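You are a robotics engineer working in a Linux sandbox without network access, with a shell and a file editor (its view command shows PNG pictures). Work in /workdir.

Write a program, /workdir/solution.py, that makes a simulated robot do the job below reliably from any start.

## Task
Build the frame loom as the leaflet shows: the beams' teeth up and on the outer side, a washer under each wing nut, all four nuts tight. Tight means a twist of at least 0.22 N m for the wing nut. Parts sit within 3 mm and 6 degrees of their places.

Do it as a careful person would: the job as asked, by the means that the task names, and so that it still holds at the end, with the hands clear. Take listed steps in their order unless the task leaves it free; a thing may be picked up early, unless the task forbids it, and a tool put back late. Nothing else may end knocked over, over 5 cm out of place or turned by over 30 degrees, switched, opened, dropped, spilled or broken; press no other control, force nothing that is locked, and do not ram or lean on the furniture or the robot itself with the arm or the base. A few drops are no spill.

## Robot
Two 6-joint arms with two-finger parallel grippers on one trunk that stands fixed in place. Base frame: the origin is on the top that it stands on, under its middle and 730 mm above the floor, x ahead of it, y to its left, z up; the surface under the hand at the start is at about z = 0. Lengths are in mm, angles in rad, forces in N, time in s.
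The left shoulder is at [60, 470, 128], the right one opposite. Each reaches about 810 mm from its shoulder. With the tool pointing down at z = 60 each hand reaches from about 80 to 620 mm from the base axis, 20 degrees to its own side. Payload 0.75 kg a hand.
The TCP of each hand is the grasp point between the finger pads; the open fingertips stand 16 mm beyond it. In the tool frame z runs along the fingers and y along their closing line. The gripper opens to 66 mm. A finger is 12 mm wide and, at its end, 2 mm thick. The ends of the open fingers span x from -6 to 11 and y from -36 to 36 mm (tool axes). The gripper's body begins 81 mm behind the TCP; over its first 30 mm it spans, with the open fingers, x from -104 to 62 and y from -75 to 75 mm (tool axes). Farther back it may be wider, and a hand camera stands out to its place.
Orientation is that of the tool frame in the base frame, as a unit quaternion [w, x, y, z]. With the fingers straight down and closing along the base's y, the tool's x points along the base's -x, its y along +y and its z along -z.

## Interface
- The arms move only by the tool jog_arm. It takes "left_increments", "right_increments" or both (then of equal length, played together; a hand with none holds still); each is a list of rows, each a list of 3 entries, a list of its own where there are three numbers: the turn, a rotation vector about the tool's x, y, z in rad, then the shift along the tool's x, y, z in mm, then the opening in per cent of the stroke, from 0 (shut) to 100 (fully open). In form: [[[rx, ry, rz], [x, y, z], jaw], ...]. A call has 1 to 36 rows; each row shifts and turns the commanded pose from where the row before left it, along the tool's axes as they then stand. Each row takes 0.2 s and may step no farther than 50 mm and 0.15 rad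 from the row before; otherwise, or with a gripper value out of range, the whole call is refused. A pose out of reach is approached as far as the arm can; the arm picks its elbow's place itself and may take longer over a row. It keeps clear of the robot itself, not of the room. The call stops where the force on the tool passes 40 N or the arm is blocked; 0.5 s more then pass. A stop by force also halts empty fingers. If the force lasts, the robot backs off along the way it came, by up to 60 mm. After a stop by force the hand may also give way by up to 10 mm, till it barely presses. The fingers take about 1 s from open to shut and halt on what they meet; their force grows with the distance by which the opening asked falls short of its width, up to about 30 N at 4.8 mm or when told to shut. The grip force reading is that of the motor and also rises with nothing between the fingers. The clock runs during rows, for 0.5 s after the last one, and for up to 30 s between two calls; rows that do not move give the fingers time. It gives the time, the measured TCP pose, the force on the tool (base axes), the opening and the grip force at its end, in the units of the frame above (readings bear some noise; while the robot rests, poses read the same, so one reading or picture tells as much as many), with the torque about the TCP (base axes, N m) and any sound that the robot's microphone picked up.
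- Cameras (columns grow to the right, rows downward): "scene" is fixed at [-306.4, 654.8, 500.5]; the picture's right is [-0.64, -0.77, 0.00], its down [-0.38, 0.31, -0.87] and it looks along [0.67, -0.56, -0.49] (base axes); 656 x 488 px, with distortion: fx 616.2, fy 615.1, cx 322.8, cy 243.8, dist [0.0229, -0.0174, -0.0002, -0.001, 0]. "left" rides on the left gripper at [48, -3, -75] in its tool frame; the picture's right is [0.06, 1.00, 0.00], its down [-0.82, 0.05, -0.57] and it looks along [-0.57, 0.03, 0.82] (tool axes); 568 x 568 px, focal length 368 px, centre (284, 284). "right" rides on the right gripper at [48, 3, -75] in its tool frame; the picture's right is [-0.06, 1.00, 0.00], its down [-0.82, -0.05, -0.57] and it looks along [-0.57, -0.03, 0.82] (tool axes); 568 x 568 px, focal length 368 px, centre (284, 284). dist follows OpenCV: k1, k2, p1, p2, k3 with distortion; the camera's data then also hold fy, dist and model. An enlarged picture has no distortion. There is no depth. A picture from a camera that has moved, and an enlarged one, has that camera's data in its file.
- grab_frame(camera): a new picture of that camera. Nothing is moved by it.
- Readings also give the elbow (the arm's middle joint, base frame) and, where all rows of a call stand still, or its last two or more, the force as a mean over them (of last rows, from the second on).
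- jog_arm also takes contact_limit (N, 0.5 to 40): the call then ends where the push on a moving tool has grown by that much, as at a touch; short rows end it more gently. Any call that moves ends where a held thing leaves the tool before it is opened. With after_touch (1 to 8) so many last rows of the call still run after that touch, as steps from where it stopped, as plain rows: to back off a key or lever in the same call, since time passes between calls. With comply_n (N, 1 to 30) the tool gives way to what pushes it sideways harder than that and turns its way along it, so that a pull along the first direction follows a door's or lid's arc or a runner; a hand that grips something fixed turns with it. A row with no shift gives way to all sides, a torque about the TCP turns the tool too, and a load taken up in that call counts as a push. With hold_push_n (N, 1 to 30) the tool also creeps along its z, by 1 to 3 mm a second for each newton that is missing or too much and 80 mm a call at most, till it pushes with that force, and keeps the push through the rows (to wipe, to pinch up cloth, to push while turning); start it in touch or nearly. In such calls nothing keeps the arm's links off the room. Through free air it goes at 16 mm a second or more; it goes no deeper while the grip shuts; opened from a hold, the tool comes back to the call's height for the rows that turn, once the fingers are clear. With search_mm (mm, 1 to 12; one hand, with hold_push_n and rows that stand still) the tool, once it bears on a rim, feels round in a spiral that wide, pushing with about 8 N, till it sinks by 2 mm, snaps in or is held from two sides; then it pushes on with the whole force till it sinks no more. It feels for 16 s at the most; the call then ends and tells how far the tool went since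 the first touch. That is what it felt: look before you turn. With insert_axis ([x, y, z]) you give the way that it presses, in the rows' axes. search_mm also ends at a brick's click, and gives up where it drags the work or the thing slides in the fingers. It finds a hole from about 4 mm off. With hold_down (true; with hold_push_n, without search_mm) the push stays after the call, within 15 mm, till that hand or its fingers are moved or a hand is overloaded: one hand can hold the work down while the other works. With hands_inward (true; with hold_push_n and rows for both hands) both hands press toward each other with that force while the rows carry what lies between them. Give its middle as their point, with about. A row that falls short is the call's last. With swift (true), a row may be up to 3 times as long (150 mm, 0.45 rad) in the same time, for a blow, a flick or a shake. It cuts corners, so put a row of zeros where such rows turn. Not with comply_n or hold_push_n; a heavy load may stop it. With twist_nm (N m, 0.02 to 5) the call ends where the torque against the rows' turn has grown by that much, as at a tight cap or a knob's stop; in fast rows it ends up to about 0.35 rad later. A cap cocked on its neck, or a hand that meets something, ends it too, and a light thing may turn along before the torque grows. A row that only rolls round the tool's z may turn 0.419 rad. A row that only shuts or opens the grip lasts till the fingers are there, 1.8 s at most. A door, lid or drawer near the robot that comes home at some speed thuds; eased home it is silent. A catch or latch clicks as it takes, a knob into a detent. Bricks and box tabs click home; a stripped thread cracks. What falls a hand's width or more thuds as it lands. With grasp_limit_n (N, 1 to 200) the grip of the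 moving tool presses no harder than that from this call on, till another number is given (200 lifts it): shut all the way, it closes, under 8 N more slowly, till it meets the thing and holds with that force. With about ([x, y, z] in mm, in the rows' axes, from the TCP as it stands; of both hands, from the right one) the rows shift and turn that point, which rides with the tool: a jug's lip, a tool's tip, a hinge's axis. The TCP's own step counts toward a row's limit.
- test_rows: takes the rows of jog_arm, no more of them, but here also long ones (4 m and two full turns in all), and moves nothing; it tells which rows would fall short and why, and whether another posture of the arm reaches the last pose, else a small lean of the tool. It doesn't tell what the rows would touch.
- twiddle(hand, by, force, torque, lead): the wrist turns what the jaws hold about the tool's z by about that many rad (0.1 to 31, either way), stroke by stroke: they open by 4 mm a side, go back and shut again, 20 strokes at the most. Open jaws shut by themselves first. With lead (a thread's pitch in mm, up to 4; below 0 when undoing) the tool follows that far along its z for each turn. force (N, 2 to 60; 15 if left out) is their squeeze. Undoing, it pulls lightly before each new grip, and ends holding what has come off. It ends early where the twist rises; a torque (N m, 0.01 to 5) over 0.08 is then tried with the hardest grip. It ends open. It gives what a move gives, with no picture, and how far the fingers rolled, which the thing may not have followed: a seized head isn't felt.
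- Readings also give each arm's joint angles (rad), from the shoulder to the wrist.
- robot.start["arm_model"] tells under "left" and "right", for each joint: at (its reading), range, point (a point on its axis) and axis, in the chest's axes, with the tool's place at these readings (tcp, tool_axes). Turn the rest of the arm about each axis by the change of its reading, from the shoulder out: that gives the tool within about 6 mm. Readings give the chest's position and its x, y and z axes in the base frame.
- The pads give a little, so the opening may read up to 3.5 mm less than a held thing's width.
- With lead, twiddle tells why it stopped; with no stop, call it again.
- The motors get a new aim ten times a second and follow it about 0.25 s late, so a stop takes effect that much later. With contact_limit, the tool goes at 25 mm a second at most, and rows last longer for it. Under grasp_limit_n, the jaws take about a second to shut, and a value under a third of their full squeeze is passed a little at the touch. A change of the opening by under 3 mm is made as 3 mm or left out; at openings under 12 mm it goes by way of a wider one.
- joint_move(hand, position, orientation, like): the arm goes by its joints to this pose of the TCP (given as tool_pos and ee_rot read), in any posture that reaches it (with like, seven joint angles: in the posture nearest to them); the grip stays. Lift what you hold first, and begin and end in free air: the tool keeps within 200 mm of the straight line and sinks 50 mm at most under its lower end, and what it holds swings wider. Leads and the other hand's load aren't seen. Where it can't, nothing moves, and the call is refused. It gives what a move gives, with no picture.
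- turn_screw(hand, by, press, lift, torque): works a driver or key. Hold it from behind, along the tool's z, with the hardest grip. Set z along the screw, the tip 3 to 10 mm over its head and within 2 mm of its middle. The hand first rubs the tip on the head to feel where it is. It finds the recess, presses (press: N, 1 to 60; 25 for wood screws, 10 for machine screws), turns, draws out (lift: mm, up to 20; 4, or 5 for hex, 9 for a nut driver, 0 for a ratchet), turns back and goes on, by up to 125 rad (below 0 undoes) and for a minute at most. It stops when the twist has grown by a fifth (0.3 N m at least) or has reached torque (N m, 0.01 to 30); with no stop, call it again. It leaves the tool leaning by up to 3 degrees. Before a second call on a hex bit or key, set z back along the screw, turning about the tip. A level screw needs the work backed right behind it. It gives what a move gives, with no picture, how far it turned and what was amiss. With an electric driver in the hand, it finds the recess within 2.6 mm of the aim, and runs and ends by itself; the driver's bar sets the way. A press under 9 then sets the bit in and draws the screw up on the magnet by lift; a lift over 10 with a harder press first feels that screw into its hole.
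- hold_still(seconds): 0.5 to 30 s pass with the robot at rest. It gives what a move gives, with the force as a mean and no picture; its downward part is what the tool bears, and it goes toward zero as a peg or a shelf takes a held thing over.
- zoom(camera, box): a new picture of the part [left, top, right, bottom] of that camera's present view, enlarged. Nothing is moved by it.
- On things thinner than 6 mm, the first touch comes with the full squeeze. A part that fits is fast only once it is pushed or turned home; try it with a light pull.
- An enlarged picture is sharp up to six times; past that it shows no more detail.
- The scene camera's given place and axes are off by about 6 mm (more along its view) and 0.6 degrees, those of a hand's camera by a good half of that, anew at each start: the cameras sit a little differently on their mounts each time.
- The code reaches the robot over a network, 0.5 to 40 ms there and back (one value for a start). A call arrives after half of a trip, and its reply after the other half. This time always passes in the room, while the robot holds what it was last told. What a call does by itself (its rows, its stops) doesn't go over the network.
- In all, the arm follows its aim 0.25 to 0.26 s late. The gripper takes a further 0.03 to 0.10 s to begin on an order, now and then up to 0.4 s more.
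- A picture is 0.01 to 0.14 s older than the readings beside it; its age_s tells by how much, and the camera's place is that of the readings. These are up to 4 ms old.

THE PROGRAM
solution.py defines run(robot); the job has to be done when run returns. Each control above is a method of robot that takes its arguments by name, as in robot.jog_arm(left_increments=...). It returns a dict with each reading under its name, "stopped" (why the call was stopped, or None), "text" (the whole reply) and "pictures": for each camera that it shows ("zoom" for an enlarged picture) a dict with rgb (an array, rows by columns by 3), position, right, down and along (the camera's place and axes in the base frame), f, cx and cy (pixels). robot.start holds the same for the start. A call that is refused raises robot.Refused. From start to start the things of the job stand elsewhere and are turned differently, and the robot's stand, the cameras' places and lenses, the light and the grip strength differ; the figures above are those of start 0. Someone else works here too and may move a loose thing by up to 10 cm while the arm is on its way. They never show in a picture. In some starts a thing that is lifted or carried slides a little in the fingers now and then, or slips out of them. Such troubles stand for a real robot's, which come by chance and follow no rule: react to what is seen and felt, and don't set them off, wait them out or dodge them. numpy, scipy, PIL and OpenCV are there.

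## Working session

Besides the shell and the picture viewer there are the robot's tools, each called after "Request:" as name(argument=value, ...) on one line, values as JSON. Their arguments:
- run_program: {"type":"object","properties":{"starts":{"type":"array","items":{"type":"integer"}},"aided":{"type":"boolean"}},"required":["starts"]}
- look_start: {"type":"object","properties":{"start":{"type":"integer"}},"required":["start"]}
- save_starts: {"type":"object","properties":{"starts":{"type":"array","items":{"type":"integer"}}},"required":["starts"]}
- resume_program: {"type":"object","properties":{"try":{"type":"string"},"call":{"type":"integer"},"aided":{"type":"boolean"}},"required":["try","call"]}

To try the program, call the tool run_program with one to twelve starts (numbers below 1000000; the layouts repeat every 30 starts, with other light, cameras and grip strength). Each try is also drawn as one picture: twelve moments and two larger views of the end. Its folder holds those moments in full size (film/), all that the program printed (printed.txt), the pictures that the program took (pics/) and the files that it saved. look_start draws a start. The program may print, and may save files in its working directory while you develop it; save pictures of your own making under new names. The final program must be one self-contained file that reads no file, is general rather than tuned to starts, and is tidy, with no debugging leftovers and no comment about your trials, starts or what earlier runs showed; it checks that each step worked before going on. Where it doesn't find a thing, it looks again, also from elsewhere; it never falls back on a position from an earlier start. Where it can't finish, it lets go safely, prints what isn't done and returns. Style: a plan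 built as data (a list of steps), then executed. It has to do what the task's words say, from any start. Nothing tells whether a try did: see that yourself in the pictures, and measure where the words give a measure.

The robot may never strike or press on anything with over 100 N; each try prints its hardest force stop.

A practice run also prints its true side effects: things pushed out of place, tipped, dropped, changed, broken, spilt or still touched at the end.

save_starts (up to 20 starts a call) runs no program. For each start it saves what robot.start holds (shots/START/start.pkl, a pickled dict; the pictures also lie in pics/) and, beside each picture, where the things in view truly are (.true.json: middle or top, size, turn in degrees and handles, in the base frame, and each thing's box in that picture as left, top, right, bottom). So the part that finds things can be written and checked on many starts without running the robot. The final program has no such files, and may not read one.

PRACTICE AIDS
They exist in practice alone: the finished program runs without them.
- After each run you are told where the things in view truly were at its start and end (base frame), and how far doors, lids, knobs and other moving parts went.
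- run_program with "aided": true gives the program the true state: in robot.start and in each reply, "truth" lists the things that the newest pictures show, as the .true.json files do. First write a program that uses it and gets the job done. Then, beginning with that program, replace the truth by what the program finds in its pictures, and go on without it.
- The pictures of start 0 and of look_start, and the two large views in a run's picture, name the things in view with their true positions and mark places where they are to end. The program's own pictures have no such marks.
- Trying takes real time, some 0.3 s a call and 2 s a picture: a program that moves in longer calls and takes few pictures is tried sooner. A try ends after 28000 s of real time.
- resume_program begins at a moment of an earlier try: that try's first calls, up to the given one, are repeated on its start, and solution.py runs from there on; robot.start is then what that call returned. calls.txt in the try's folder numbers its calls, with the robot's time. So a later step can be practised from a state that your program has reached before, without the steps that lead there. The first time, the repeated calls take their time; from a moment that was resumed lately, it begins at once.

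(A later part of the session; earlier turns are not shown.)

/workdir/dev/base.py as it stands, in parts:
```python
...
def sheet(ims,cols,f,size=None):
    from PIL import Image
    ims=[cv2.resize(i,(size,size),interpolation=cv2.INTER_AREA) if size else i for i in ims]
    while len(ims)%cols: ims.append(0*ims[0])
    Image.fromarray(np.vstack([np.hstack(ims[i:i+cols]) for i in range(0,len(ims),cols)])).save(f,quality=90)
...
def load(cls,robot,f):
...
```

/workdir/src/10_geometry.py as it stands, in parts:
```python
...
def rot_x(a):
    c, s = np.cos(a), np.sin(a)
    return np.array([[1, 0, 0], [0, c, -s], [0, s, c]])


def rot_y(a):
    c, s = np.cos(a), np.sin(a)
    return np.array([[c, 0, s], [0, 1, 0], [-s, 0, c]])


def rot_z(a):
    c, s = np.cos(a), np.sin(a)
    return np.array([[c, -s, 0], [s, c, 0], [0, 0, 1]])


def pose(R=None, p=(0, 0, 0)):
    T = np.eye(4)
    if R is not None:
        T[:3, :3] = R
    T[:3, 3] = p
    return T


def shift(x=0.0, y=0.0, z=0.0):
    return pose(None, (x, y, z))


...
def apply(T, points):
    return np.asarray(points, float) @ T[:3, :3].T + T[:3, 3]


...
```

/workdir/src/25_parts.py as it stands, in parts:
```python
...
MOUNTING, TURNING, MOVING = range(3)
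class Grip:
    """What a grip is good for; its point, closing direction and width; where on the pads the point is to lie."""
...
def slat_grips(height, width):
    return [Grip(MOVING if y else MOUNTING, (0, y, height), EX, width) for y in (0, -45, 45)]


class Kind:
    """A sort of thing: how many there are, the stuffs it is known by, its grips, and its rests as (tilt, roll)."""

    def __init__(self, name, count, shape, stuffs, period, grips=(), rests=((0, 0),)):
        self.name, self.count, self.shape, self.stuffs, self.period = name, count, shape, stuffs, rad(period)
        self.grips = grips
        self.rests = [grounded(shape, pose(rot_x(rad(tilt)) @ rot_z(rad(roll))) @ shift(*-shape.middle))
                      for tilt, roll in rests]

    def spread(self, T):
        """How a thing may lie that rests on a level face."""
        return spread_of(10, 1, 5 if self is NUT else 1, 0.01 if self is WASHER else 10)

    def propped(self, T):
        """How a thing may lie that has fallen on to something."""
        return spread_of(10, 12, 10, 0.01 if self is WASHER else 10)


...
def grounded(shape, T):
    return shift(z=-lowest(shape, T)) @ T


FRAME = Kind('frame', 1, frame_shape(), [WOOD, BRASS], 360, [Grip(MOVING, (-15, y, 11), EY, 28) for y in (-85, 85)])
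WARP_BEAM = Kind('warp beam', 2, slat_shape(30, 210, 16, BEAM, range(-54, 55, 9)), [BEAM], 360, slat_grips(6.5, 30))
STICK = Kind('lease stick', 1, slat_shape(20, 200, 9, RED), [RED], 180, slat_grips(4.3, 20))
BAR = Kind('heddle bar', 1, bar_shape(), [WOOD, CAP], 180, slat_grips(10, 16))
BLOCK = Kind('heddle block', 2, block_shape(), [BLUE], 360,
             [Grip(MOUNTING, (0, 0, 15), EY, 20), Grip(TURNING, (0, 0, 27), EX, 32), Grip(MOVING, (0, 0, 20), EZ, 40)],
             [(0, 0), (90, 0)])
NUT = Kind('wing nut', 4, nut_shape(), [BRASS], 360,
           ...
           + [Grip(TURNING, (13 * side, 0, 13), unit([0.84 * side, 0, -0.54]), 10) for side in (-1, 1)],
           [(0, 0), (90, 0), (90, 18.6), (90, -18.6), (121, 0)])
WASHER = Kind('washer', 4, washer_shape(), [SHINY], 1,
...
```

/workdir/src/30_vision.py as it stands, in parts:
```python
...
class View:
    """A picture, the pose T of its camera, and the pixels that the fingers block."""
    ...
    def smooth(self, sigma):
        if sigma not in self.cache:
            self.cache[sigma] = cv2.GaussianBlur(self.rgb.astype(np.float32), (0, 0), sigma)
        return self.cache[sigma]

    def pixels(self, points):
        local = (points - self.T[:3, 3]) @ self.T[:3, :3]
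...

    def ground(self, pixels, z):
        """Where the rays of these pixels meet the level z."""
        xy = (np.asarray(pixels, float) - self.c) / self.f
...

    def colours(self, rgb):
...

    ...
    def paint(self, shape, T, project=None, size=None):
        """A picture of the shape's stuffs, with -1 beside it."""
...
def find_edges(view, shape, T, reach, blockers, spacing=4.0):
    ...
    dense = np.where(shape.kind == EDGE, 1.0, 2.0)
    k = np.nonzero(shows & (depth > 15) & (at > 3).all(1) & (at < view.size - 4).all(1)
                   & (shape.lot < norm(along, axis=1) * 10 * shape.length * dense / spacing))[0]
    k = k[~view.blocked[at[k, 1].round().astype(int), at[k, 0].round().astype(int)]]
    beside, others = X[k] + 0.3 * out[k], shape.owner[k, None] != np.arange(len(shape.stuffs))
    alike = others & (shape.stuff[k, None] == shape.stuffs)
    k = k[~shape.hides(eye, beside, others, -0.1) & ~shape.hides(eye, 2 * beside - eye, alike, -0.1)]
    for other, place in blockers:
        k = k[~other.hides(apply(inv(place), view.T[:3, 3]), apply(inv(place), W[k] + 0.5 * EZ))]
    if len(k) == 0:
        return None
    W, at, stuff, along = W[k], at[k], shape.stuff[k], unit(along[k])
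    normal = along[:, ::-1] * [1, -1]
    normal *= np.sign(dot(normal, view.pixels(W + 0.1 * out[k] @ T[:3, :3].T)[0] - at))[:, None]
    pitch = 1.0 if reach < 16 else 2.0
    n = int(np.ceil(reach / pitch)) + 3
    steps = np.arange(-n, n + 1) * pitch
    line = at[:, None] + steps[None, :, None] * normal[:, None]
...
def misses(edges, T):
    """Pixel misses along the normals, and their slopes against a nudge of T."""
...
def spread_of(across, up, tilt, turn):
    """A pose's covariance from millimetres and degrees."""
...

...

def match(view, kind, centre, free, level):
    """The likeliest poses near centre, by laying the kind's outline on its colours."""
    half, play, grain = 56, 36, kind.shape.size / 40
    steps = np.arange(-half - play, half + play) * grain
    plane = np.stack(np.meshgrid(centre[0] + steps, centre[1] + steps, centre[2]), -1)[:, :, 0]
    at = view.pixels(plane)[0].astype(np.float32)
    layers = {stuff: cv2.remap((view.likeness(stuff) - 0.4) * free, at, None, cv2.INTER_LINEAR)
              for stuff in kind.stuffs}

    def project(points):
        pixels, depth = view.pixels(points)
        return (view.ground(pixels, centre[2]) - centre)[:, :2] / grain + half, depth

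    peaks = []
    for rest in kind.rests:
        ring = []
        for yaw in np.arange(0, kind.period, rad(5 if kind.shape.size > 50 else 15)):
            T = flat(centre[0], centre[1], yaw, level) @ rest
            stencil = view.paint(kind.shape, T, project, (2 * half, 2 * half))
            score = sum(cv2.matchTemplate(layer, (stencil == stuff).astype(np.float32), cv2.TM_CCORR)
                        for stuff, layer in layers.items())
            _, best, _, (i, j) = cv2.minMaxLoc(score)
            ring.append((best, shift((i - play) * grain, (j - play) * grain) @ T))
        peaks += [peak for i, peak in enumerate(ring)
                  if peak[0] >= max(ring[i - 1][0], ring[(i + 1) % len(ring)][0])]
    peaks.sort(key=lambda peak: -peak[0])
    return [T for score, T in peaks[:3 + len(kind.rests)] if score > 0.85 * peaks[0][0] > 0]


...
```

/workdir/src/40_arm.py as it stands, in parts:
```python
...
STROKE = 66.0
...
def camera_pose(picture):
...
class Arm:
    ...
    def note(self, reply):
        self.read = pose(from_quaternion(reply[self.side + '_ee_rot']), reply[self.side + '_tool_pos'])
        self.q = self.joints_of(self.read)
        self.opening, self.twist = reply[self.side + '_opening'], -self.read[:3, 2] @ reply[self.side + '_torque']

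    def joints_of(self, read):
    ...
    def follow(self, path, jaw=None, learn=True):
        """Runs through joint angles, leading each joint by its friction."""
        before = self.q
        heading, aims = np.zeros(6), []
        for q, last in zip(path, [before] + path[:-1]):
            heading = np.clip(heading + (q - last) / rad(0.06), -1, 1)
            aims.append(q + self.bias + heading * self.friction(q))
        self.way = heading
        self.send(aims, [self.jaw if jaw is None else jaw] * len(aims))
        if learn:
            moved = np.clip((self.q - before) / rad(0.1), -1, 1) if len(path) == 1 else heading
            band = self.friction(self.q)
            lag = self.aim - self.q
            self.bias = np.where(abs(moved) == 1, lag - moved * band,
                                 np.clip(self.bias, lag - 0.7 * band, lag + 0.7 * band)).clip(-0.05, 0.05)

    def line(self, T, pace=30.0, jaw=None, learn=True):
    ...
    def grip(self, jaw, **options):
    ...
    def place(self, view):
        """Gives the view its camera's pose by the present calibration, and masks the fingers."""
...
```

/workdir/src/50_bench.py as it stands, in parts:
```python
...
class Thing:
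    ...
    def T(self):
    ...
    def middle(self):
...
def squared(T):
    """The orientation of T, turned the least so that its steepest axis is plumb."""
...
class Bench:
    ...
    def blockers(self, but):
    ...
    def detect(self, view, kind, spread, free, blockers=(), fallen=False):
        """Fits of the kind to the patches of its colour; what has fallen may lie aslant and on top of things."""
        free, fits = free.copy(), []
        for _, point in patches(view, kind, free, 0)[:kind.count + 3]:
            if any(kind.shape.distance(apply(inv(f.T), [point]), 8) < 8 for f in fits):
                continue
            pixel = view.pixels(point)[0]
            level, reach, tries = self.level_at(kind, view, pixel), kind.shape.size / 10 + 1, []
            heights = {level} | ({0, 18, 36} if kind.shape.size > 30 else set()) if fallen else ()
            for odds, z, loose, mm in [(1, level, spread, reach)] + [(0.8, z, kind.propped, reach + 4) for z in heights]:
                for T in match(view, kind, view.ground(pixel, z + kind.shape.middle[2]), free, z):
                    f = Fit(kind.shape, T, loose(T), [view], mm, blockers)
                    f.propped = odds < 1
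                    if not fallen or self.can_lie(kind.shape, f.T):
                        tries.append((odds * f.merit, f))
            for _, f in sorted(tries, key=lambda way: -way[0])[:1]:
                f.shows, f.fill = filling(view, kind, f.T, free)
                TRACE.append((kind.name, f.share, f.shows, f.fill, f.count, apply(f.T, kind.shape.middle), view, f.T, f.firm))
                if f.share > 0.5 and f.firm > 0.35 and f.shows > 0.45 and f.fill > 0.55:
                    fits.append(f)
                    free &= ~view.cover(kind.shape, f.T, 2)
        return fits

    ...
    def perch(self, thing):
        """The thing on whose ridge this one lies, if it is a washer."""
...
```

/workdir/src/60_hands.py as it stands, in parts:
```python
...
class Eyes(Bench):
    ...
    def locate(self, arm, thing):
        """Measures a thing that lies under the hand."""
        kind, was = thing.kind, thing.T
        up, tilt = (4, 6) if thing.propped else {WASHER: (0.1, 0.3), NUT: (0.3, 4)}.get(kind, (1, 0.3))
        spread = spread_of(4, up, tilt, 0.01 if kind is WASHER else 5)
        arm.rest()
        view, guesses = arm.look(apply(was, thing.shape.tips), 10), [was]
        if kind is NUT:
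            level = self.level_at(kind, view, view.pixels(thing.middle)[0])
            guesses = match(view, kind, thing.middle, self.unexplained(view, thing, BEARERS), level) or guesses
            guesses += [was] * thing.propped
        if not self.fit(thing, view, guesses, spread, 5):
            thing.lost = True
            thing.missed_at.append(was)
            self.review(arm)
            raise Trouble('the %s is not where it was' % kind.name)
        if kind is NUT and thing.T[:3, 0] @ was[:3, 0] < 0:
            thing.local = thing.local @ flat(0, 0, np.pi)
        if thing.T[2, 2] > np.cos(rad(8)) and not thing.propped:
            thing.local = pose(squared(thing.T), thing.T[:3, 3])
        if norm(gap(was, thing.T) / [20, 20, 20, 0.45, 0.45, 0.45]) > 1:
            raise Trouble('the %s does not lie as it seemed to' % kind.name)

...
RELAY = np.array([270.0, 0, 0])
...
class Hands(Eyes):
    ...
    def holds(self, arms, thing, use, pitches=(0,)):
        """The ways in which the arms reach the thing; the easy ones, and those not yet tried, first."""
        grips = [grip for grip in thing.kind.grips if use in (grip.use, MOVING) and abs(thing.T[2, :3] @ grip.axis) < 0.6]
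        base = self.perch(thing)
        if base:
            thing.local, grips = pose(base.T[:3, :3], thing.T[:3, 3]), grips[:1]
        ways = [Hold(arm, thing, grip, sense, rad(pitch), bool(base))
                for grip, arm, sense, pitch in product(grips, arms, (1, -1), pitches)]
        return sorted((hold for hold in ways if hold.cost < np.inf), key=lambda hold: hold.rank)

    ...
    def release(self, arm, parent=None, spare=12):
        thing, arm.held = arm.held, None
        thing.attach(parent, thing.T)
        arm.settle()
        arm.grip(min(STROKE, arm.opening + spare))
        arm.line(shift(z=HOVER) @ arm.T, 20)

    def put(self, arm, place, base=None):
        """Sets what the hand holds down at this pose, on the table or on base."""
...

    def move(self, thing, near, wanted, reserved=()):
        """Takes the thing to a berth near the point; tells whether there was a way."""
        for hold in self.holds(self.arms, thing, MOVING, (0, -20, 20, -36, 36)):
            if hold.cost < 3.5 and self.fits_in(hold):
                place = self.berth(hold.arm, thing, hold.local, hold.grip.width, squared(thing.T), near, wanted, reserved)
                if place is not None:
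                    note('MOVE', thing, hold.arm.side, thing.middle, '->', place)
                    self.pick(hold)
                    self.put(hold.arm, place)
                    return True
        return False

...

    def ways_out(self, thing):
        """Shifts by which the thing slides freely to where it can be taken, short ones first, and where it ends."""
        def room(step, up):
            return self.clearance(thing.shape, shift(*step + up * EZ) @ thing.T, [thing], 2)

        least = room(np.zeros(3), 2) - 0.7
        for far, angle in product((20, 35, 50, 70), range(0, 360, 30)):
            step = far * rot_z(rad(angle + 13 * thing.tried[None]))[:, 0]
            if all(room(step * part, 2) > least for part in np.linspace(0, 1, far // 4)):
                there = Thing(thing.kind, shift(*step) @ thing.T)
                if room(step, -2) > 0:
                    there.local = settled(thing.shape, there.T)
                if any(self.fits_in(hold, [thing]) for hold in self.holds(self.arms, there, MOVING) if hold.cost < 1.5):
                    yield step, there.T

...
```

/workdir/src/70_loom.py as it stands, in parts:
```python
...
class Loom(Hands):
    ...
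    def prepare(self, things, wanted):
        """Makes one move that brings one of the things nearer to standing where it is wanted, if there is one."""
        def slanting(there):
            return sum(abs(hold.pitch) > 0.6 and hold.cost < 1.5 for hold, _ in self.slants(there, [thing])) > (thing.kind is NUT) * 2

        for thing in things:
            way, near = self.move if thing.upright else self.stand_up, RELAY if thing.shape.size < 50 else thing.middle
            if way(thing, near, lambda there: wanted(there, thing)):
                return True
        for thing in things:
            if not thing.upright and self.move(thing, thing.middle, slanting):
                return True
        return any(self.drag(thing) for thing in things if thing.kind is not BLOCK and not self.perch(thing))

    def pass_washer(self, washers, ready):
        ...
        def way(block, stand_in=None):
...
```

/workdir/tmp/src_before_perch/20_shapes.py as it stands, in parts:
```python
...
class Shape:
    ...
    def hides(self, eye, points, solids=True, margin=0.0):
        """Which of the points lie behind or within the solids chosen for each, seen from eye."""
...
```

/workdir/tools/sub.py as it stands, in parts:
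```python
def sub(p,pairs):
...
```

View /workdir/tmp/b.jpg

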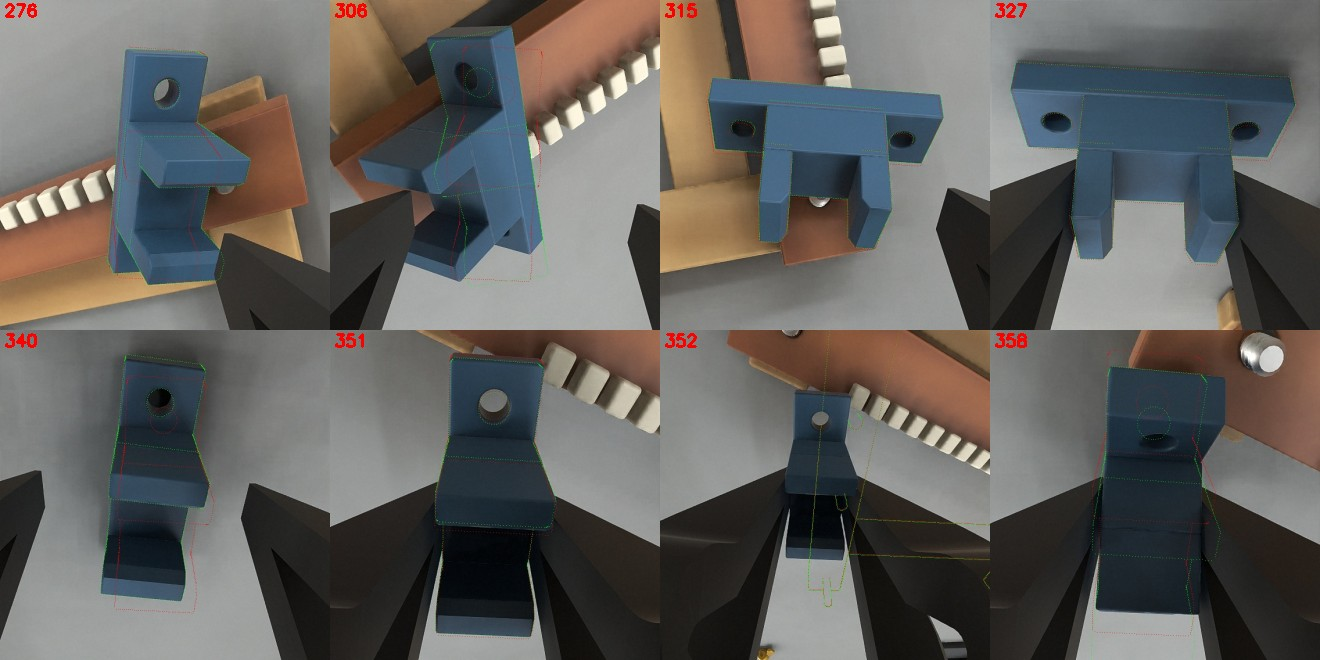

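View /workdir/tmp/a.jpg

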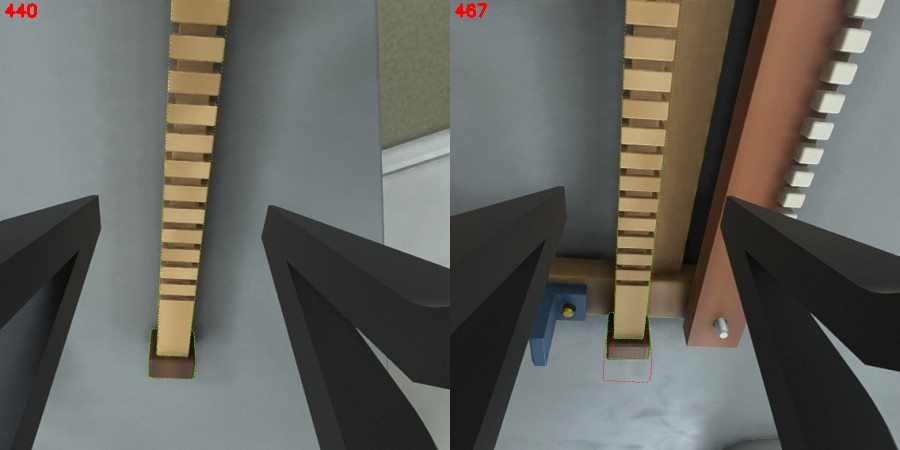

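```bash
cd /workdir; cat > solution.py <<'EOF'
import numpy as np
def run(robot):
    def show(r):
        print({k:v for k,v in r.items() if k not in ('pictures','text','truth') and not k.startswith('right')})
    show(robot.start)
    Z=[0,0,0]
    show(robot.jog_arm(left_increments=[[Z,Z,100*34/66]]))
    show(robot.jog_arm(left_increments=[[Z,Z,100*34/66]]))
    show(robot.jog_arm(left_increments=[[Z,[0,0,-20],100*34/66]]*3))
    show(robot.jog_arm(left_increments=[[Z,Z,100*34/66]]))
EOF
```

```text
(no output)
```

Request:
resume_program(try="028_start12", call=297)

```text
start 12: the program ran to its end; ended at 406 s after 4 calls; force stops 0; side effects: none; picture: runs/029_start12/film.png
truly, at the start (base frame, mm): loom frame middle [374.0, 100.0, 23.0], turned -94.0 degrees; warp beam middle [401.0, 311.0, 12.0], turned -92.0 degrees; warp beam middle [370.0, 376.0, 12.0], turned -92.0 degrees; washer middle [358.0, -116.0, 17.0], turned 92.0 degrees; washer middle [402.0, -114.0, 17.0], turned 92.0 degrees; washer middle [446.0, -113.0, 17.0], turned 92.0 degrees; washer middle [490.0, -112.0, 17.0], turned 92.0 degrees; heddle block middle [153.0, -4.0, 20.0], turned 31.0 degrees; heddle block middle [235.0, -208.0, 20.0], turned 98.0 degrees; heddle bar middle [304.0, 441.0, 12.0], turned -84.0 degrees; lease stick middle [192.0, 217.0, 5.0], turned 8.0 degrees; wing nut middle [175.0, -91.0, 7.0], turned -167.0 degrees; wing nut middle [357.0, -257.0, 7.0], turned 99.0 degrees; wing nut middle [523.0, -161.0, 7.0], turned -174.0 degrees; wing nut middle [186.0, -159.0, 7.0], turned 156.0 degrees; parts board middle [425.0, -146.0, 8.0], turned -88.0 degrees
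truly, at the end (base frame, mm): loom frame middle [346.0, 207.0, 23.0], turned -94.0 degrees; warp beam middle [354.0, 337.0, 32.0], turned 86.0 degrees; warp beam middle [338.0, 77.0, 32.0], turned -94.0 degrees; washer middle [358.0, -116.0, 17.0], turned 92.0 degrees; washer middle [402.0, -114.0, 17.0], turned 92.0 degrees; washer middle [446.0, -113.0, 17.0], turned 92.0 degrees; washer middle [490.0, -112.0, 17.0], turned 92.0 degrees; heddle block middle [235.0, -208.0, 20.0], turned 98.0 degrees; heddle bar middle [304.0, 441.0, 12.0], turned -84.0 degrees; lease stick middle [351.0, 267.0, 25.0], turned 86.0 degrees; wing nut middle [175.0, -91.0, 7.0], turned -167.0 degrees; wing nut middle [357.0, -257.0, 7.0], turned 99.0 degrees; wing nut middle [523.0, -161.0, 7.0], turned -174.0 degrees; wing nut middle [186.0, -159.0, 7.0], turned 156.0 degrees; kit box left lid wing middle [259.0, -546.0, 2.0], turned to 0.0 degrees (shut 90.0, open 0.0); kit box lid flap middle [370.0, -458.0, 2.0], turned to 0.0 degrees (shut 90.0, open 0.0)
truly, parts that move: kit box left lid wing turns from 90 (shut) to 0 (open) degrees: 0 at the start, 0 to 0 on the way, 0 at the end; kit box lid flap turns from 90 (shut) to 0 (open) degrees: 0 at the start, 0 to 0 on the way, 0 at the end
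alse, False, False, False, False], 'tcp': [326.1, -134.7, 112.3], 'tool_axes': [[-0.9999, -0.0063, 0.0134], [-0.0065, 0.9998, -0.0167], [-0.0133, -0.0168, -0.9998]]}}}
{'stopped': None, 'clock': 403.0, 'left_tool_pos': [266.8, 74.4, 83.2], 'left_ee_rot': [0.121, -0.484, 0.829, -0.252], 'left_force': [-0.6, -0.4, 0.0], 'left_mean force': [-0.2, 0.74, 0.12], 'left_torque': [-0.05, -0.01, -0.03], 'left_opening': 34.1, 'left_grasp_force': 0.1, 'left_joint angles': [1.232, 0.152, 0.0, 1.997, -0.595, 0.604, 2.716], 'left_elbow': [95.0, 371.9, 416.0], 'left hand out of reach, approached as far as the arm can': "row 1 (row 1: the arm can't take that pose from this posture; short by 0.0 mm and 0.07 rad)", "left joints allow a turn about the tool's z of": [5.76, -0.349], 'chest position': [0.0, -0.1, 128.0], 'chest axes': [[1.0, 0.0, 0.0], [0.0, 1.0, 0.0], [0.0, 0.0, 1.0]]}
{'stopped': None, 'clock': 403.8, 'left_tool_pos': [266.8, 74.3, 83.3], 'left_ee_rot': [0.121, -0.484, 0.829, -0.252], 'left_force': [-0.3, 1.6, -0.1], 'left_mean force': [-0.35, 1.03, -0.52], 'left_torque': [-0.02, -0.01, 0.01], 'left_opening': 34.1, 'left_grasp_force': 0.1, 'left_joint angles': [1.232, 0.152, 0.0, 1.997, -0.595, 0.604, 2.716], 'left_elbow': [95.0, 371.9, 416.0], "left joints allow a turn about the tool's z of": [5.76, -0.349], 'chest position': [0.0, -0.1, 128.0], 'chest axes': [[1.0, 0.0, 0.0], [0.0, 1.0, 0.0], [0.0, 0.0, 1.0]]}
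{'stopped': None, 'clock': 404.9, 'left_tool_pos': [238.0, 105.5, 103.1], 'left_ee_rot': [0.121, -0.487, 0.827, -0.252], 'left_force': [1.3, -1.9, -0.4], 'left_torque': [-0.01, 0.0, -0.03], 'left_opening': 34.1, 'left_grasp_force': 0.0, 'left_joint angles': [1.286, 0.005, 0.0, 2.114, -0.599, 0.658, 2.763], 'left_elbow': [76.9, 411.2, 427.9], "left joints allow a turn about the tool's z of": [5.76, -0.175], 'chest position': [0.0, -0.1, 128.0], 'chest axes': [[1.0, 0.0, 0.0], [0.0, 1.0, 0.0], [0.0, 0.0, 1.0]]}
{'stopped': None, 'clock': 405.6, 'left_tool_pos': [237.7, 106.5, 103.2], 'left_ee_rot': [0.122, -0.487, 0.828, -0.252], 'left_force': [1.5, -1.4, -0.8], 'left_mean force': [0.91, -2.28, -0.5], 'left_torque': [-0.04, 0.0, 0.01], 'left_opening': 34.1, 'left_grasp_force': 0.0, 'left_joint angles': [1.288, 0.003, 0.0, 2.115, -0.599, 0.66, 2.763], 'left_elbow': [77.0, 411.9, 428.1], "left joints allow a turn about the tool's z of": [5.76, -0.175], 'chest position': [0.0, -0.1, 128.0], 'chest axes': [[1.0, 0.0, 0.0], [0.0, 1.0, 0.0], [0.0, 0.0, 1.0]]}
```

```bash
cd /workdir; head -1 runs/029_start12/printed.txt | cut -c1-700; grep -h "fell short" runs/0*/log.txt | cut -c1-200 | sed 's/^[0-9]* t[0-9]* //' | sort | uniq -c; grep "creep" runs/028_start12/log.txt | awk '$1>=293 && $1<=331' | cut -c1-200
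```

```text
{'stopped': None, 'clock': 400.3, 'left_tool_pos': [261.8, 78.4, 71.8], 'left_ee_rot': [0.12, -0.483, 0.834, -0.239], 'left_force': [-0.3, 2.0, 14.3], 'left_mean force': [-0.96, 0.88, 12.14], 'left_torque': [-0.08, -0.29, 0.04], 'left_opening': 22.4, 'left_grasp_force': 32.9, 'left_joint angles': [1.237, 0.166, 0.0, 2.012, -0.59, 0.599, 2.716], 'left_elbow': [94.9, 368.2, 413.9], "left joints allow a turn about the tool's z of": [5.76, -0.349], 'chest position': [0.0, -0.1, 128.0], 'chest axes': [[1.0, 0.0, 0.0001], [0.0, 1.0, 0.0], [-0.0001, 0.0, 1.0]], 'arm_model': {'left': {'at': [0.89535, 0.23038, 0.0, 1.32331, 0.0, 1.61042, 0.8889], 'range': [[-3.05433, 3.05433], [-1.81514, 1.22173], [0
      2 TROUBLE heddle block 1 the hand fell short in row 1 (row 1: the arm can't take that pose from this posture; short by 0.0 mm and 0.07 rad) 
294 t394   creep [-0.09 -0.57 -9.36 0.02 0.06 0.11] -> [-1.86 2.31 -2.66 0.56 0.45 -0.22] lag [0.04 0.76 0.08 -0.99 0.05 0.59] [0.00 1.00 1.00 1.00 -1.00 -1.00]
295 t395   creep [-1.86 2.31 -6.66 0.56 0.45 -0.22] -> [-0.53 1.90 -3.28 0.35 0.08 -0.14] lag [0.24 0.90 0.52 -0.98 -0.20 1.05] [1.00 1.00 1.00 -1.00 -1.00 1.00]
296 t397   creep [-0.53 1.90 -5.28 0.35 0.08 -0.14] -> [-0.77 2.68 -4.56 0.81 0.36 0.39] lag [0.21 1.33 0.63 -1.05 0.25 0.45] [1.00 1.00 1.00 1.00 -1.00 -1.00]
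318 t428   creep [1.68 -4.27 3.20 0.53 -0.10 -0.66] -> [1.51 -5.53 4.97 -0.44 -0.45 -0.45] lag [0.70 -0.49 -5.97 -4.57 4.56 7.05] [1.00 1.00 -1.00 -1.00 1.00 1.00]
319 t429   creep [1.51 -5.53 0.97 -0.44 -0.45 -0.45] -> [-1.57 -0.62 -0.95 -0.20 0.41 -0.07] lag [0.68 -0.52 -5.92 -4.91 4.11 6.73] [1.00 1.00 -1.00 1.00 -1.00 -1.00]
320 t430   creep [-1.57 -0.62 -2.95 -0.20 0.41 -0.07] -> [0.38 1.45 -0.72 0.36 -0.30 0.15] lag [0.63 -0.44 -5.15 -4.82 4.42 6.53] [1.00 1.00 1.00 -1.00 -1.00 -1.00]
329 t447   creep [0.18 -8.35 2.19 -0.53 0.18 0.50] -> [-1.76 -1.21 2.07 -0.61 0.20 -0.12] lag [0.08 1.64 -6.05 -2.78 4.64 3.97] [-1.00 1.00 -1.00 -1.00 1.00 1.00]
330 t448   creep [-1.76 -1.21 -1.93 -0.61 0.20 -0.12] -> [-1.48 -0.87 -1.72 -0.16 0.18 -0.01] lag [-0.04 1.88 -5.52 -2.95 4.51 3.40] [-1.00 1.00 1.00 -1.00 -1.00 -1.00]
```

```bash
cd /workdir; cat > solution.py <<'EOF'
import numpy as np
def run(robot):
    def show(tag,r):
        print(tag,r.get('stopped'),r['clock'],r['left_tool_pos'],r['left_ee_rot'],r['left_force'],[v for k,v in r.items() if 'reach' in k or 'command' in k])
        return r
    Z=[0,0,0];J=100*34/66
    show('open',robot.jog_arm(left_increments=[[Z,Z,J]]))
    r=show('up',robot.jog_arm(left_increments=[[Z,[0,0,-20],J]]*3))
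    p=np.array(r['left_tool_pos'])+[0,0,60]
    r=show('jm',robot.joint_move(hand='left',position=p.tolist(),orientation=r['left_ee_rot'],like=r['left_joint angles']));print(p)
    show('rest',robot.jog_arm(left_increments=[[Z,Z,J]]))
    show('up',robot.jog_arm(left_increments=[[Z,[0,0,-20],J]]*3))
    r=show('jm',robot.joint_move(hand='left',position=[330,130,210],orientation=[0,0,1,0]))
    show('out',robot.jog_arm(left_increments=[[Z,[-40,0,0],J]]*7))
    show('rest',robot.jog_arm(left_increments=[[Z,Z,J]]))
    show('back',robot.jog_arm(left_increments=[[Z,[40,0,0],J]]*7))
    show('rest',robot.jog_arm(left_increments=[[Z,Z,J]]))
EOF
```

```text
(no output)
```

Request:
resume_program(try="028_start12", call=297)

```text
start 12: the program ran to its end; ended at 414 s after 10 calls; force stops 0; side effects: none; picture: runs/030_start12/film.png
truly, at the start (base frame, mm): loom frame middle [374.0, 100.0, 23.0], turned -94.0 degrees; warp beam middle [401.0, 311.0, 12.0], turned -92.0 degrees; warp beam middle [370.0, 376.0, 12.0], turned -92.0 degrees; washer middle [358.0, -116.0, 17.0], turned 92.0 degrees; washer middle [402.0, -114.0, 17.0], turned 92.0 degrees; washer middle [446.0, -113.0, 17.0], turned 92.0 degrees; washer middle [490.0, -112.0, 17.0], turned 92.0 degrees; heddle block middle [153.0, -4.0, 20.0], turned 31.0 degrees; heddle block middle [235.0, -208.0, 20.0], turned 98.0 degrees; heddle bar middle [304.0, 441.0, 12.0], turned -84.0 degrees; lease stick middle [192.0, 217.0, 5.0], turned 8.0 degrees; wing nut middle [175.0, -91.0, 7.0], turned -167.0 degrees; wing nut middle [357.0, -257.0, 7.0], turned 99.0 degrees; wing nut middle [523.0, -161.0, 7.0], turned -174.0 degrees; wing nut middle [186.0, -159.0, 7.0], turned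 156.0 degrees; parts board middle [425.0, -146.0, 8.0], turned -88.0 degrees
truly, at the end (base frame, mm): loom frame middle [346.0, 207.0, 23.0], turned -94.0 degrees; warp beam middle [354.0, 337.0, 32.0], turned 86.0 degrees; warp beam middle [338.0, 77.0, 32.0], turned -94.0 degrees; washer middle [358.0, -116.0, 17.0], turned 92.0 degrees; washer middle [402.0, -114.0, 17.0], turned 92.0 degrees; washer middle [446.0, -113.0, 17.0], turned 92.0 degrees; washer middle [490.0, -112.0, 17.0], turned 92.0 degrees; heddle block middle [247.0, 101.0, 46.0], turned 82.0 degrees; heddle block middle [235.0, -208.0, 20.0], turned 98.0 degrees; heddle bar middle [304.0, 441.0, 12.0], turned -84.0 degrees; lease stick middle [351.0, 267.0, 25.0], turned 86.0 degrees; wing nut middle [175.0, -91.0, 7.0], turned -167.0 degrees; wing nut middle [357.0, -257.0, 7.0], turned 99.0 degrees; wing nut middle [523.0, -161.0, 7.0], turned -174.0 degrees; wing nut middle [186.0, -159.0, 7.0], turned 156.0 degrees; kit box left lid wing middle [259.0, -546.0, 2.0], turned to 0.0 degrees (shut 90.0, open 0.0)
truly, parts that move: kit box left lid wing turns from 90 (shut) to 0 (open) degrees: 0 at the start, 0 to 0 on the way, 0 at the end
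open None 403.0 [266.8, 74.4, 83.2] [0.121, -0.484, 0.829, -0.252] [-0.6, -0.4, 0.0] ["row 1 (row 1: the arm can't take that pose from this posture; short by 0.0 mm and 0.07 rad)"]
up None 404.2 [237.0, 103.3, 105.1] [0.122, -0.487, 0.828, -0.252] [0.8, -2.3, 0.0] []
jm None 405.1 [236.5, 107.1, 149.5] [0.128, -0.489, 0.83, -0.235] [0.2, 0.2, -2.5] []
[237.  103.3 165.1]
rest None 405.8 [236.4, 107.1, 150.4] [0.128, -0.49, 0.83, -0.235] [0.6, 0.9, -1.8] []
up None 407.0 [211.1, 124.5, 198.9] [0.129, -0.49, 0.829, -0.236] [-0.3, -0.3, -1.8] []
jm None 408.9 [327.3, 130.9, 201.7] [-0.006, -0.003, 1.0, 0.011] [-1.8, 2.1, -2.1] []
out None 410.5 [474.5, 128.8, 199.2] [-0.008, -0.002, 1.0, 0.008] [-1.8, 1.5, 0.2] ['row 4 (row 4: the arm is stretched; short by 15.0 mm and 0.0 rad)']
rest None 411.2 [474.5, 128.9, 199.2] [-0.008, -0.002, 1.0, 0.008] [-0.2, 1.2, -0.7] []
back None 413.4 [196.9, 129.0, 199.8] [-0.003, 0.002, 1.0, 0.013] [0.3, -2.3, 1.5] []
rest None 414.2 [196.5, 129.9, 199.6] [-0.004, 0.001, 1.0, 0.014] [0.7, -2.1, 0.0] []
```

```bash
cd /workdir; python3 - <<'EOF'
import glob,re,numpy as np
np.set_printoptions(precision=2,suppress=True)
for r in sorted(glob.glob('runs/024_*')+glob.glob('runs/028_*')):
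    L=[list(map(float,m.group(1).split())) for m in re.finditer(r'lag \[(.*?)\]',open(r+'/log.txt').read())]
    L=np.abs(L);print(r[5:],np.percentile(L,95,axis=0),L.max(0))
EOF
grep -h "firm" runs/028_start{9,18,27,28,3}/log.txt | awk '{for(i=1;i<=NF;i++) if($i=="share"){s=$(i+1);f=$(i+3)}; if (s>0.55 && f<0.55) print}' | cut -c1-120 | head -30
```

```text
024_start17 [0.55 0.88 0.84 1.06 0.68 0.9 ] [0.95 1.05 1.29 1.15 0.93 1.16]
024_start18 [ 2.31 14.31 14.57  2.7  24.61  2.68] [ 2.35 20.87 17.12  2.83 36.54  2.73]
024_start2 [0.54 1.02 1.15 0.92 0.81 1.01] [0.66 1.14 1.8  1.55 1.26 1.36]
024_start23 [0.68 1.09 1.16 1.15 0.98 1.46] [1.15 1.58 1.38 2.18 1.34 2.43]
024_start25 [0.69 1.09 1.02 1.04 0.83 1.26] [1.04 1.79 2.34 1.71 1.28 1.97]
024_start26 [0.7  1.03 1.39 1.28 0.89 1.37] [1.76 1.56 2.17 1.6  1.41 2.78]
024_start4 [0.59 0.9  1.28 1.01 0.76 1.14] [0.95 1.15 1.66 2.62 1.15 2.25]
024_start5 [0.54 1.2  1.27 0.99 0.89 1.36] [0.63 2.02 3.1  1.76 1.57 1.8 ]
024_start7 [0.72 1.28 1.59 1.03 1.   1.52] [1.28 1.91 3.01 2.25 1.76 2.38]
024_start9 [ 72.29  65.97 130.14   6.61 194.73 159.27] [110.17  81.16 302.35  14.57 311.15 185.8 ]
028_start1 [0.36 0.61 1.42 0.78 0.94 1.19] [0.52 1.43 1.92 1.29 1.15 1.61]
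028_start12 [2.35 2.12 8.22 2.29 7.14 3.72] [2.46 2.8  9.45 4.91 7.51 7.05]
028_start13 [0.27 0.63 0.48 0.16 0.12 0.21] [0.28 0.65 0.48 0.17 0.13 0.21]
028_start18 [0.43 0.68 0.66 0.92 0.57 0.75] [0.58 1.07 0.99 1.35 0.84 0.91]
028_start20 [0.39 0.59 0.48 1.12 0.47 0.72] [0.46 0.65 0.58 1.21 0.49 1.1 ]
028_start27 [0.48 0.68 1.13 0.86 1.17 0.92] [0.52 1.18 1.33 1.59 1.38 1.53]
028_start28 [0.41 0.73 0.88 1.07 0.75 0.9 ] [0.47 0.84 1.16 1.6  1.03 1.39]
028_start29 [0.29 0.46 0.57 1.48 0.51 1.09] [0.3  0.54 0.9  1.65 0.57 1.47]
028_start3 [0.42 0.66 1.08 1.08 1.12 0.64] [0.5  1.16 1.96 1.52 1.45 0.85]
028_start9 [0.5  1.15 0.56 0.87 0.56 0.83] [0.92 2.79 0.8  1.2  0.91 1.16]
197 t277 fit warp beam share 0.75 firm 0.52 272 [-0.30 0.18 -0.27 -0.01 0.16 -0.47]
275 t357 fit warp beam share 0.68 firm 0.49 250 [0.12 -0.25 0.05 0.03 0.10 -0.25]
477 t575 fit heddle block share 0.57 firm 0.25 118 [0.10 -0.12 -0.29 -0.29 0.22 0.02]
479 t575 fit heddle block share 0.63 firm 0.43 132 [-0.93 1.12 0.53 1.18 2.41 -1.65]
196 t276 fit warp beam share 0.59 firm 0.48 228 [-0.29 0.06 -0.66 -0.01 0.38 -0.27]
224 t307 fit warp beam share 0.59 firm 0.48 229 [-0.01 0.03 -0.27 -0.05 0.38 0.06]
240 t322 fit warp beam share 0.61 firm 0.48 234 [-0.22 -0.16 0.17 -0.03 0.51 -0.05]
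266 t348 fit warp beam share 0.59 firm 0.48 233 [-0.32 0.08 0.02 -0.07 0.76 0.06]
497 t623 fit heddle block share 0.73 firm 0.54 49 [0.05 -0.08 -0.01 0.05 -0.06 -0.46]
501 t628 fit heddle bar share 0.60 firm 0.39 172 [-0.50 6.92 11.25 19.25 13.98 2.91]
510 t637 fit heddle block share 0.73 firm 0.51 48 [0.12 -0.03 -0.01 0.05 -0.11 -0.42]
534 t663 fit heddle block share 0.75 firm 0.51 48 [0.12 -0.17 -0.01 0.06 -0.12 0.02]
197 t262 fit warp beam share 0.76 firm 0.52 272 [0.33 0.10 -0.57 0.00 0.19 -0.16]
223 t288 fit warp beam share 0.73 firm 0.51 260 [-0.02 -0.26 0.62 -0.01 -0.14 -0.07]
465 t593 fit heddle bar share 0.72 firm 0.49 171 [-0.66 -0.06 0.26 0.00 -0.37 -0.25]
104 t164 fit warp beam share 0.63 firm 0.49 227 [-0.24 -0.03 -0.15 -0.01 0.06 -0.01]
335 t408 fit heddle block share 0.80 firm 0.53 180 [-0.32 0.40 0.01 -0.18 0.26 -0.17]
```

```bash
cd /workdir; cat > tmp/e1.py <<'EOF'
exec(open('/workdir/tools/sub.py').read())
sub('src/25_parts.py',[
('''    """A sort of thing: how many there are, the stuffs it is known by, its grips, and its rests as (tilt, roll)."""

    def __init__(self, name, count, shape, stuffs, period, grips=(), rests=((0, 0),)):
        self.name, self.count, self.shape, self.stuffs, self.period = name, count, shape, stuffs, rad(period)
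        self.grips = grips
        self.rests = [grounded(shape, pose(rot_x(rad(tilt)) @ rot_z(rad(roll))) @ shift(*-shape.middle))
                      for tilt, roll in rests]
''','''    """A sort of thing: how many there are, the stuffs it is known by, and its grips.

    It rests upright or as given by (tilt, roll); after a fall also tumbled round its length by the given angles.
    """

    def __init__(self, name, count, shape, stuffs, period, grips=(), rests=(), tumbles=()):
        def resting(R):
            return grounded(shape, pose(R) @ shift(*-shape.middle))

        self.name, self.count, self.shape, self.stuffs, self.period = name, count, shape, stuffs, rad(period)
        self.grips = grips
        self.rests = [resting(rot_x(rad(tilt)) @ rot_z(rad(roll))) for tilt, roll in [(0, 0), *rests]]
        self.tumbles = [resting(rot_y(rad(angle))) for angle in tumbles]
'''),
("""[BEAM], 360, slat_grips(6.5, 30))""","""[BEAM], 360,
                 slat_grips(6.5, 30) + [Grip(MOVING, (x, y, z), EZ, 2 * z) for x, z in ((-7, 8), (10, 11.5))
                                        for y in (0, -45, 45)],
                 tumbles=(90, -90, -162.4))"""),
("[(0, 0), (90, 0)])","[(90, 0)])"),
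("[(0, 0), (90, 0), (90, 18.6)","[(90, 0), (90, 18.6)"),
])
sub('src/30_vision.py',[
("""        k = k[~other.hides(apply(inv(place), view.T[:3, 3]), apply(inv(place), W[k] + 0.5 * EZ))]
""","""        origin, points = apply(inv(place), view.T[:3, 3]), apply(inv(place), W[k] + 0.5 * EZ)
        hidden, alike = other.hides(origin, points), shape.stuff[k, None] == other.stuffs
        k = k[~(hidden | other.hides(origin, 2 * points - origin, alike) if alike.any() else hidden)]
"""),
("def match(view, kind, centre, free, level):","def match(view, kind, rests, centre, free, level):"),
("for rest in kind.rests:","for rest in rests:"),
("peaks[:3 + len(kind.rests)]","peaks[:2 + 2 * len(rests)]"),
])
sub('src/50_bench.py',[
("for T in match(view, kind, view.ground(pixel, z + kind.shape.middle[2]), free, z):","for T in match(view, kind, rests, view.ground(pixel, z + kind.shape.middle[2]), free, z):"),
("free, fits = free.copy(), []\n","free, fits, rests = free.copy(), [], kind.rests + kind.tumbles * fallen\n"),
])
sub('src/40_arm.py',[
("""        self.opening, self.twist = reply[self.side + '_opening'], -self.read[:3, 2] @ reply[self.side + '_torque']
""","""        self.opening, self.force = reply[self.side + '_opening'], norm(reply[self.side + '_force'])
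        self.twist = -self.read[:3, 2] @ reply[self.side + '_torque']
"""),
("""            self.bias = np.where(abs(moved) == 1, lag - moved * band,
                                 np.clip(self.bias, lag - 0.7 * band, lag + 0.7 * band)).clip(-0.05, 0.05)
""","""            bias = np.where(abs(moved) == 1, lag - moved * band, np.clip(self.bias, lag - 0.7 * band, lag + 0.7 * band))
            if abs(bias).max() > 0.045 and self.force < 10:
                # no free arm lags so much: its commanded pose is not the one on record
                note('REBASE', deg(bias), self.force)
                self.aim, bias = self.aim - bias, np.zeros(6)
            self.bias = bias.clip(-0.045, 0.045)
"""),
])
sub('src/60_hands.py',[
("match(view, kind, thing.middle, self.unexplained","match(view, kind, kind.rests, thing.middle, self.unexplained"),
("""        grips = [grip for grip in thing.kind.grips if use in (grip.use, MOVING) and abs(thing.T[2, :3] @ grip.axis) < 0.6]
        base = self.perch(thing)
""","""        up, base = thing.T[2, :3], self.perch(thing)
        grips = [grip for grip in thing.kind.grips
                 if use in (grip.use, MOVING) and abs(up @ grip.axis) < 0.6 and up[0] * grip.point[0] > -6]
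"""),
("""        arm.grip(min(STROKE, arm.opening + spare))
""","""        arm.grip(min(STROKE, arm.opening + spare))
        if abs(arm.T[2, 1]) > 0.55:
            arm.line(arm.T @ shift(z=-25), 8)
"""),
("""    def move(self, thing, near, wanted, reserved=()):
        \"\"\"Takes the thing to a berth near the point; tells whether there was a way.\"\"\"
""","""    def move(self, thing, near, wanted, reserved=(), attitude=None):
        \"\"\"Takes the thing to a berth near the point; tells whether there was a way.\"\"\"
        attitude = squared(thing.T) if attitude is None else attitude
"""),
("hold.grip.width, squared(thing.T), near, wanted, reserved)","hold.grip.width, attitude, near, wanted, reserved)"),
("""    def ways_out(self""","""    def roll_over(self, thing, near):
        \"\"\"Sets a tumbled beam on an edge from which it falls a quarter turn nearer to upright, if there is a way.\"\"\"
        lie = deg(np.arctan2(-thing.T[2, 0], thing.T[2, 2]))
        edge = rot_y(rad(127 if abs(lie) > 125 else 48 * np.sign(lie)))
        thing.lost = self.move(thing, near, lambda _: True, attitude=edge)
        return thing.lost

    def ways_out(self"""),
])
sub('src/70_loom.py',[
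("""            if way(thing, near, lambda there: wanted(there, thing)):
                return True
        for thing in things:
            if not thing.upright and self.move(thing, thing.middle, slanting):
                return True
""","""            if way(thing, near, lambda there: wanted(there, thing)):
                return True
        for thing in things:
            if not thing.upright and (self.roll_over(thing, RELAY) if thing.kind.tumbles
                                      else self.move(thing, thing.middle, slanting)):
                return True
"""),
])
EOF
python3 tmp/e1.py; grep -n "match(" dev/*.py | grep -v "re.match" | head; python3 tools/fits.py 028_start18 420 3 196 266 102 2>/dev/null || python3 tools/fits.py 028_start18 420 2 196 266
```

```text
(no output)
```

View /workdir/tmp/a.jpg

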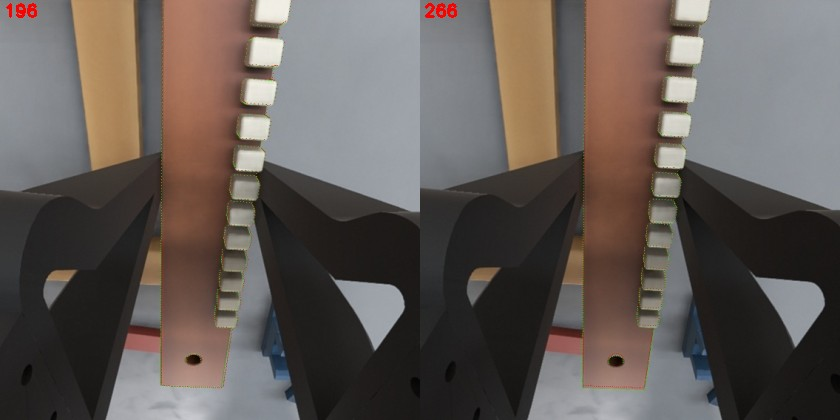

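```bash
cd /workdir; cat > dev/rp.py <<'EOF'
exec(open('/workdir/dev/base.py').read())
import re
from PIL import Image
def note(*a): pass
class R0:
    n=0
def picture(run,call):
    d='/workdir/runs/'+run
    cs=[int(l.split()[0]) for l in open(d+'/calls.txt') if l.split()[-1] in('zoom','grab_frame')]
    ps=[p for p in sorted(glob.glob(d+'/pics/*.png'),key=lambda p:int(os.path.basename(p).split('_')[0])) if not os.path.basename(p).startswith('000')]
    ps=ps[len(ps)-len(cs):] if len(ps)>=len(cs) else ps
    k=max(i for i,c in enumerate(cs) if c<=call);p=ps[k]
    j=json.load(open(p[:-4]+'.json'));j['rgb']=np.array(Image.open(p).convert('RGB'));return j,p
def state(run,call):
    d='/workdir/runs/'+run
    s=[(int(l.split()[0]),l.split()[3]) for l in open(d+'/log.txt') if ' SAVED ' in l]
    i=[x for x in s if x[0]<=call][-1][1]
    job=load(Loom,R0(),d+'/state_%s.pkl'%i)
    for t in job.things:
        for k,v in dict(propped=False,missed_at=[]).items(): vars(t).setdefault(k,v)
    return job
def view_at(job,run,call,opening=66,side='left'):
    pic,p=picture(run,call);arm=getattr(job,side)
    read=camera_pose(pic)@inv(arm.given_mount);v=View(pic,arm.grey)
    v.q,v.opening=arm.joints_of(shift(*-np.median(arm.skews,0))@read),opening
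    return arm.place(v)
def parse(s):
    v=list(map(float,re.findall(r'-?\d+\.\d+',s)));return pose(rot(rad(v[3:6])),v[:3])
def show_edges(f,v,k=1):
    im=cv2.resize(v.rgb,None,fx=k,fy=k)
    for e in f.edges:
        m=misses(e,f.T)[0];at=v.pixels(apply(f.T,e['X']))[0]
        for p,w,mm,l in zip(at,e['weight'],m,e['leeway']):
            cv2.circle(im,tuple(((p+.5)*k-.5).round().astype(int).tolist()),1,(255,0,0) if w==0 else (0,255,0) if abs(mm)<l else (0,0,255),-1)
    return im
EOF
cat > dev/t40.py <<'EOF'
exec(open('/workdir/dev/rp.py').read())
run='028_start18';ims=[]
os.system(f"grep -v creep /workdir/runs/{run}/log.txt | awk '$1>=194 && $1<=275' | grep -v 'travel\|fit frame' | cut -c1-130")
job=state(run,196);v=view_at(job,run,196,29)
L=[l for l in open(f'/workdir/runs/{run}/log.txt') if l.startswith('196 ') and 'in hand' in l][0]
T=v.tool@parse(L.split('in hand')[1])
f=Fit(WARP_BEAM.shape,T,spread_of(2,2,2,2),[v],3.5,job.blockers(job.all(WARP_BEAM)[0]) [:2]);print(f.share,f.firm,f.count)
ims.append(show_edges(f,v))
c=v.colours(v.smooth(1.2));pa=v.paint(WARP_BEAM.shape,f.T)
for st in (BEAM,TOOTH):
    m=cv2.erode((pa==st).astype(np.uint8),np.ones((5,5)))>0
    print(st,[np.percentile(x[m&~v.blocked],[1,10,50,90,99]) for x in c])
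sheet(ims,1,'/workdir/tmp/a.jpg')
EOF
python3 dev/t40.py
```

```text
196 t276 fit warp beam share 0.59 firm 0.48 228 [-0.29 0.06 -0.66 -0.01 0.38 -0.27]
196 t276 in hand (1.9 -0.1 19.8|123.0 123.6 8.3)
202 t281 ALIGN 1.02 -0.10
207 t286 ALIGN 1.05 -0.15
212 t292 ALIGN 1.66 -1.15
217 t297 ALIGN 0.50 -0.11
218 t300 PECK warp beam (0, 0) 4.56 [0.80 -0.60 1.60]
219 t302 HOME 0 1.24 [0.10 -0.10 6.40]
220 t303 HOME 0 1.24 [-0.90 0.40 7.00]
224 t307 fit warp beam share 0.59 firm 0.48 229 [-0.01 0.03 -0.27 -0.05 0.38 0.06]
224 t307 in hand (1.9 -0.1 20.1|122.8 123.3 8.7)
230 t312 ALIGN 1.03 -0.73
235 t317 ALIGN 0.33 -0.34
236 t319 PECK warp beam (0, 0) -1.01 [-1.90 3.80 9.20]
240 t322 fit warp beam share 0.61 firm 0.48 234 [-0.22 -0.16 0.17 -0.03 0.51 -0.05]
240 t322 in hand (1.7 0.0 19.9|122.5 123.1 9.2)
246 t327 ALIGN 1.10 1.37
251 t332 ALIGN 1.03 0.33
256 t338 ALIGN 1.48 0.07
261 t343 ALIGN 1.07 0.07
262 t346 PECK warp beam (0, 0) -1.15 [-2.70 3.40 10.30]
266 t348 fit warp beam share 0.59 firm 0.48 233 [-0.32 0.08 0.02 -0.07 0.76 0.06]
266 t348 in hand (1.4 -0.1 19.8|122.1 122.6 10.0)
272 t354 ALIGN 1.68 -0.39
0.6 0.4817595076829553 228
3 [array([-56.6 , -34.21, -28.83, -21.66, -19.18]), array([0.13, 0.28, 0.43, 0.51, 0.54]), array([-1.08, -0.79, -0.41, -0.17, -0.02])]
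4 [array([-64.46, -63.09, -60.39, -47.66, -38.83]), array([0.07, 0.08, 0.09, 0.18, 0.28]), array([-0.86, -0.44,  0.29,  0.41,  0.42])]/workdir/dev/t40.py:3: SyntaxWarning: invalid escape sequence '\|'
  os.system(f"grep -v creep /workdir/runs/{run}/log.txt | awk '$1>=194 && $1<=275' | grep -v 'travel\|fit frame' | cut -c1-130")
```

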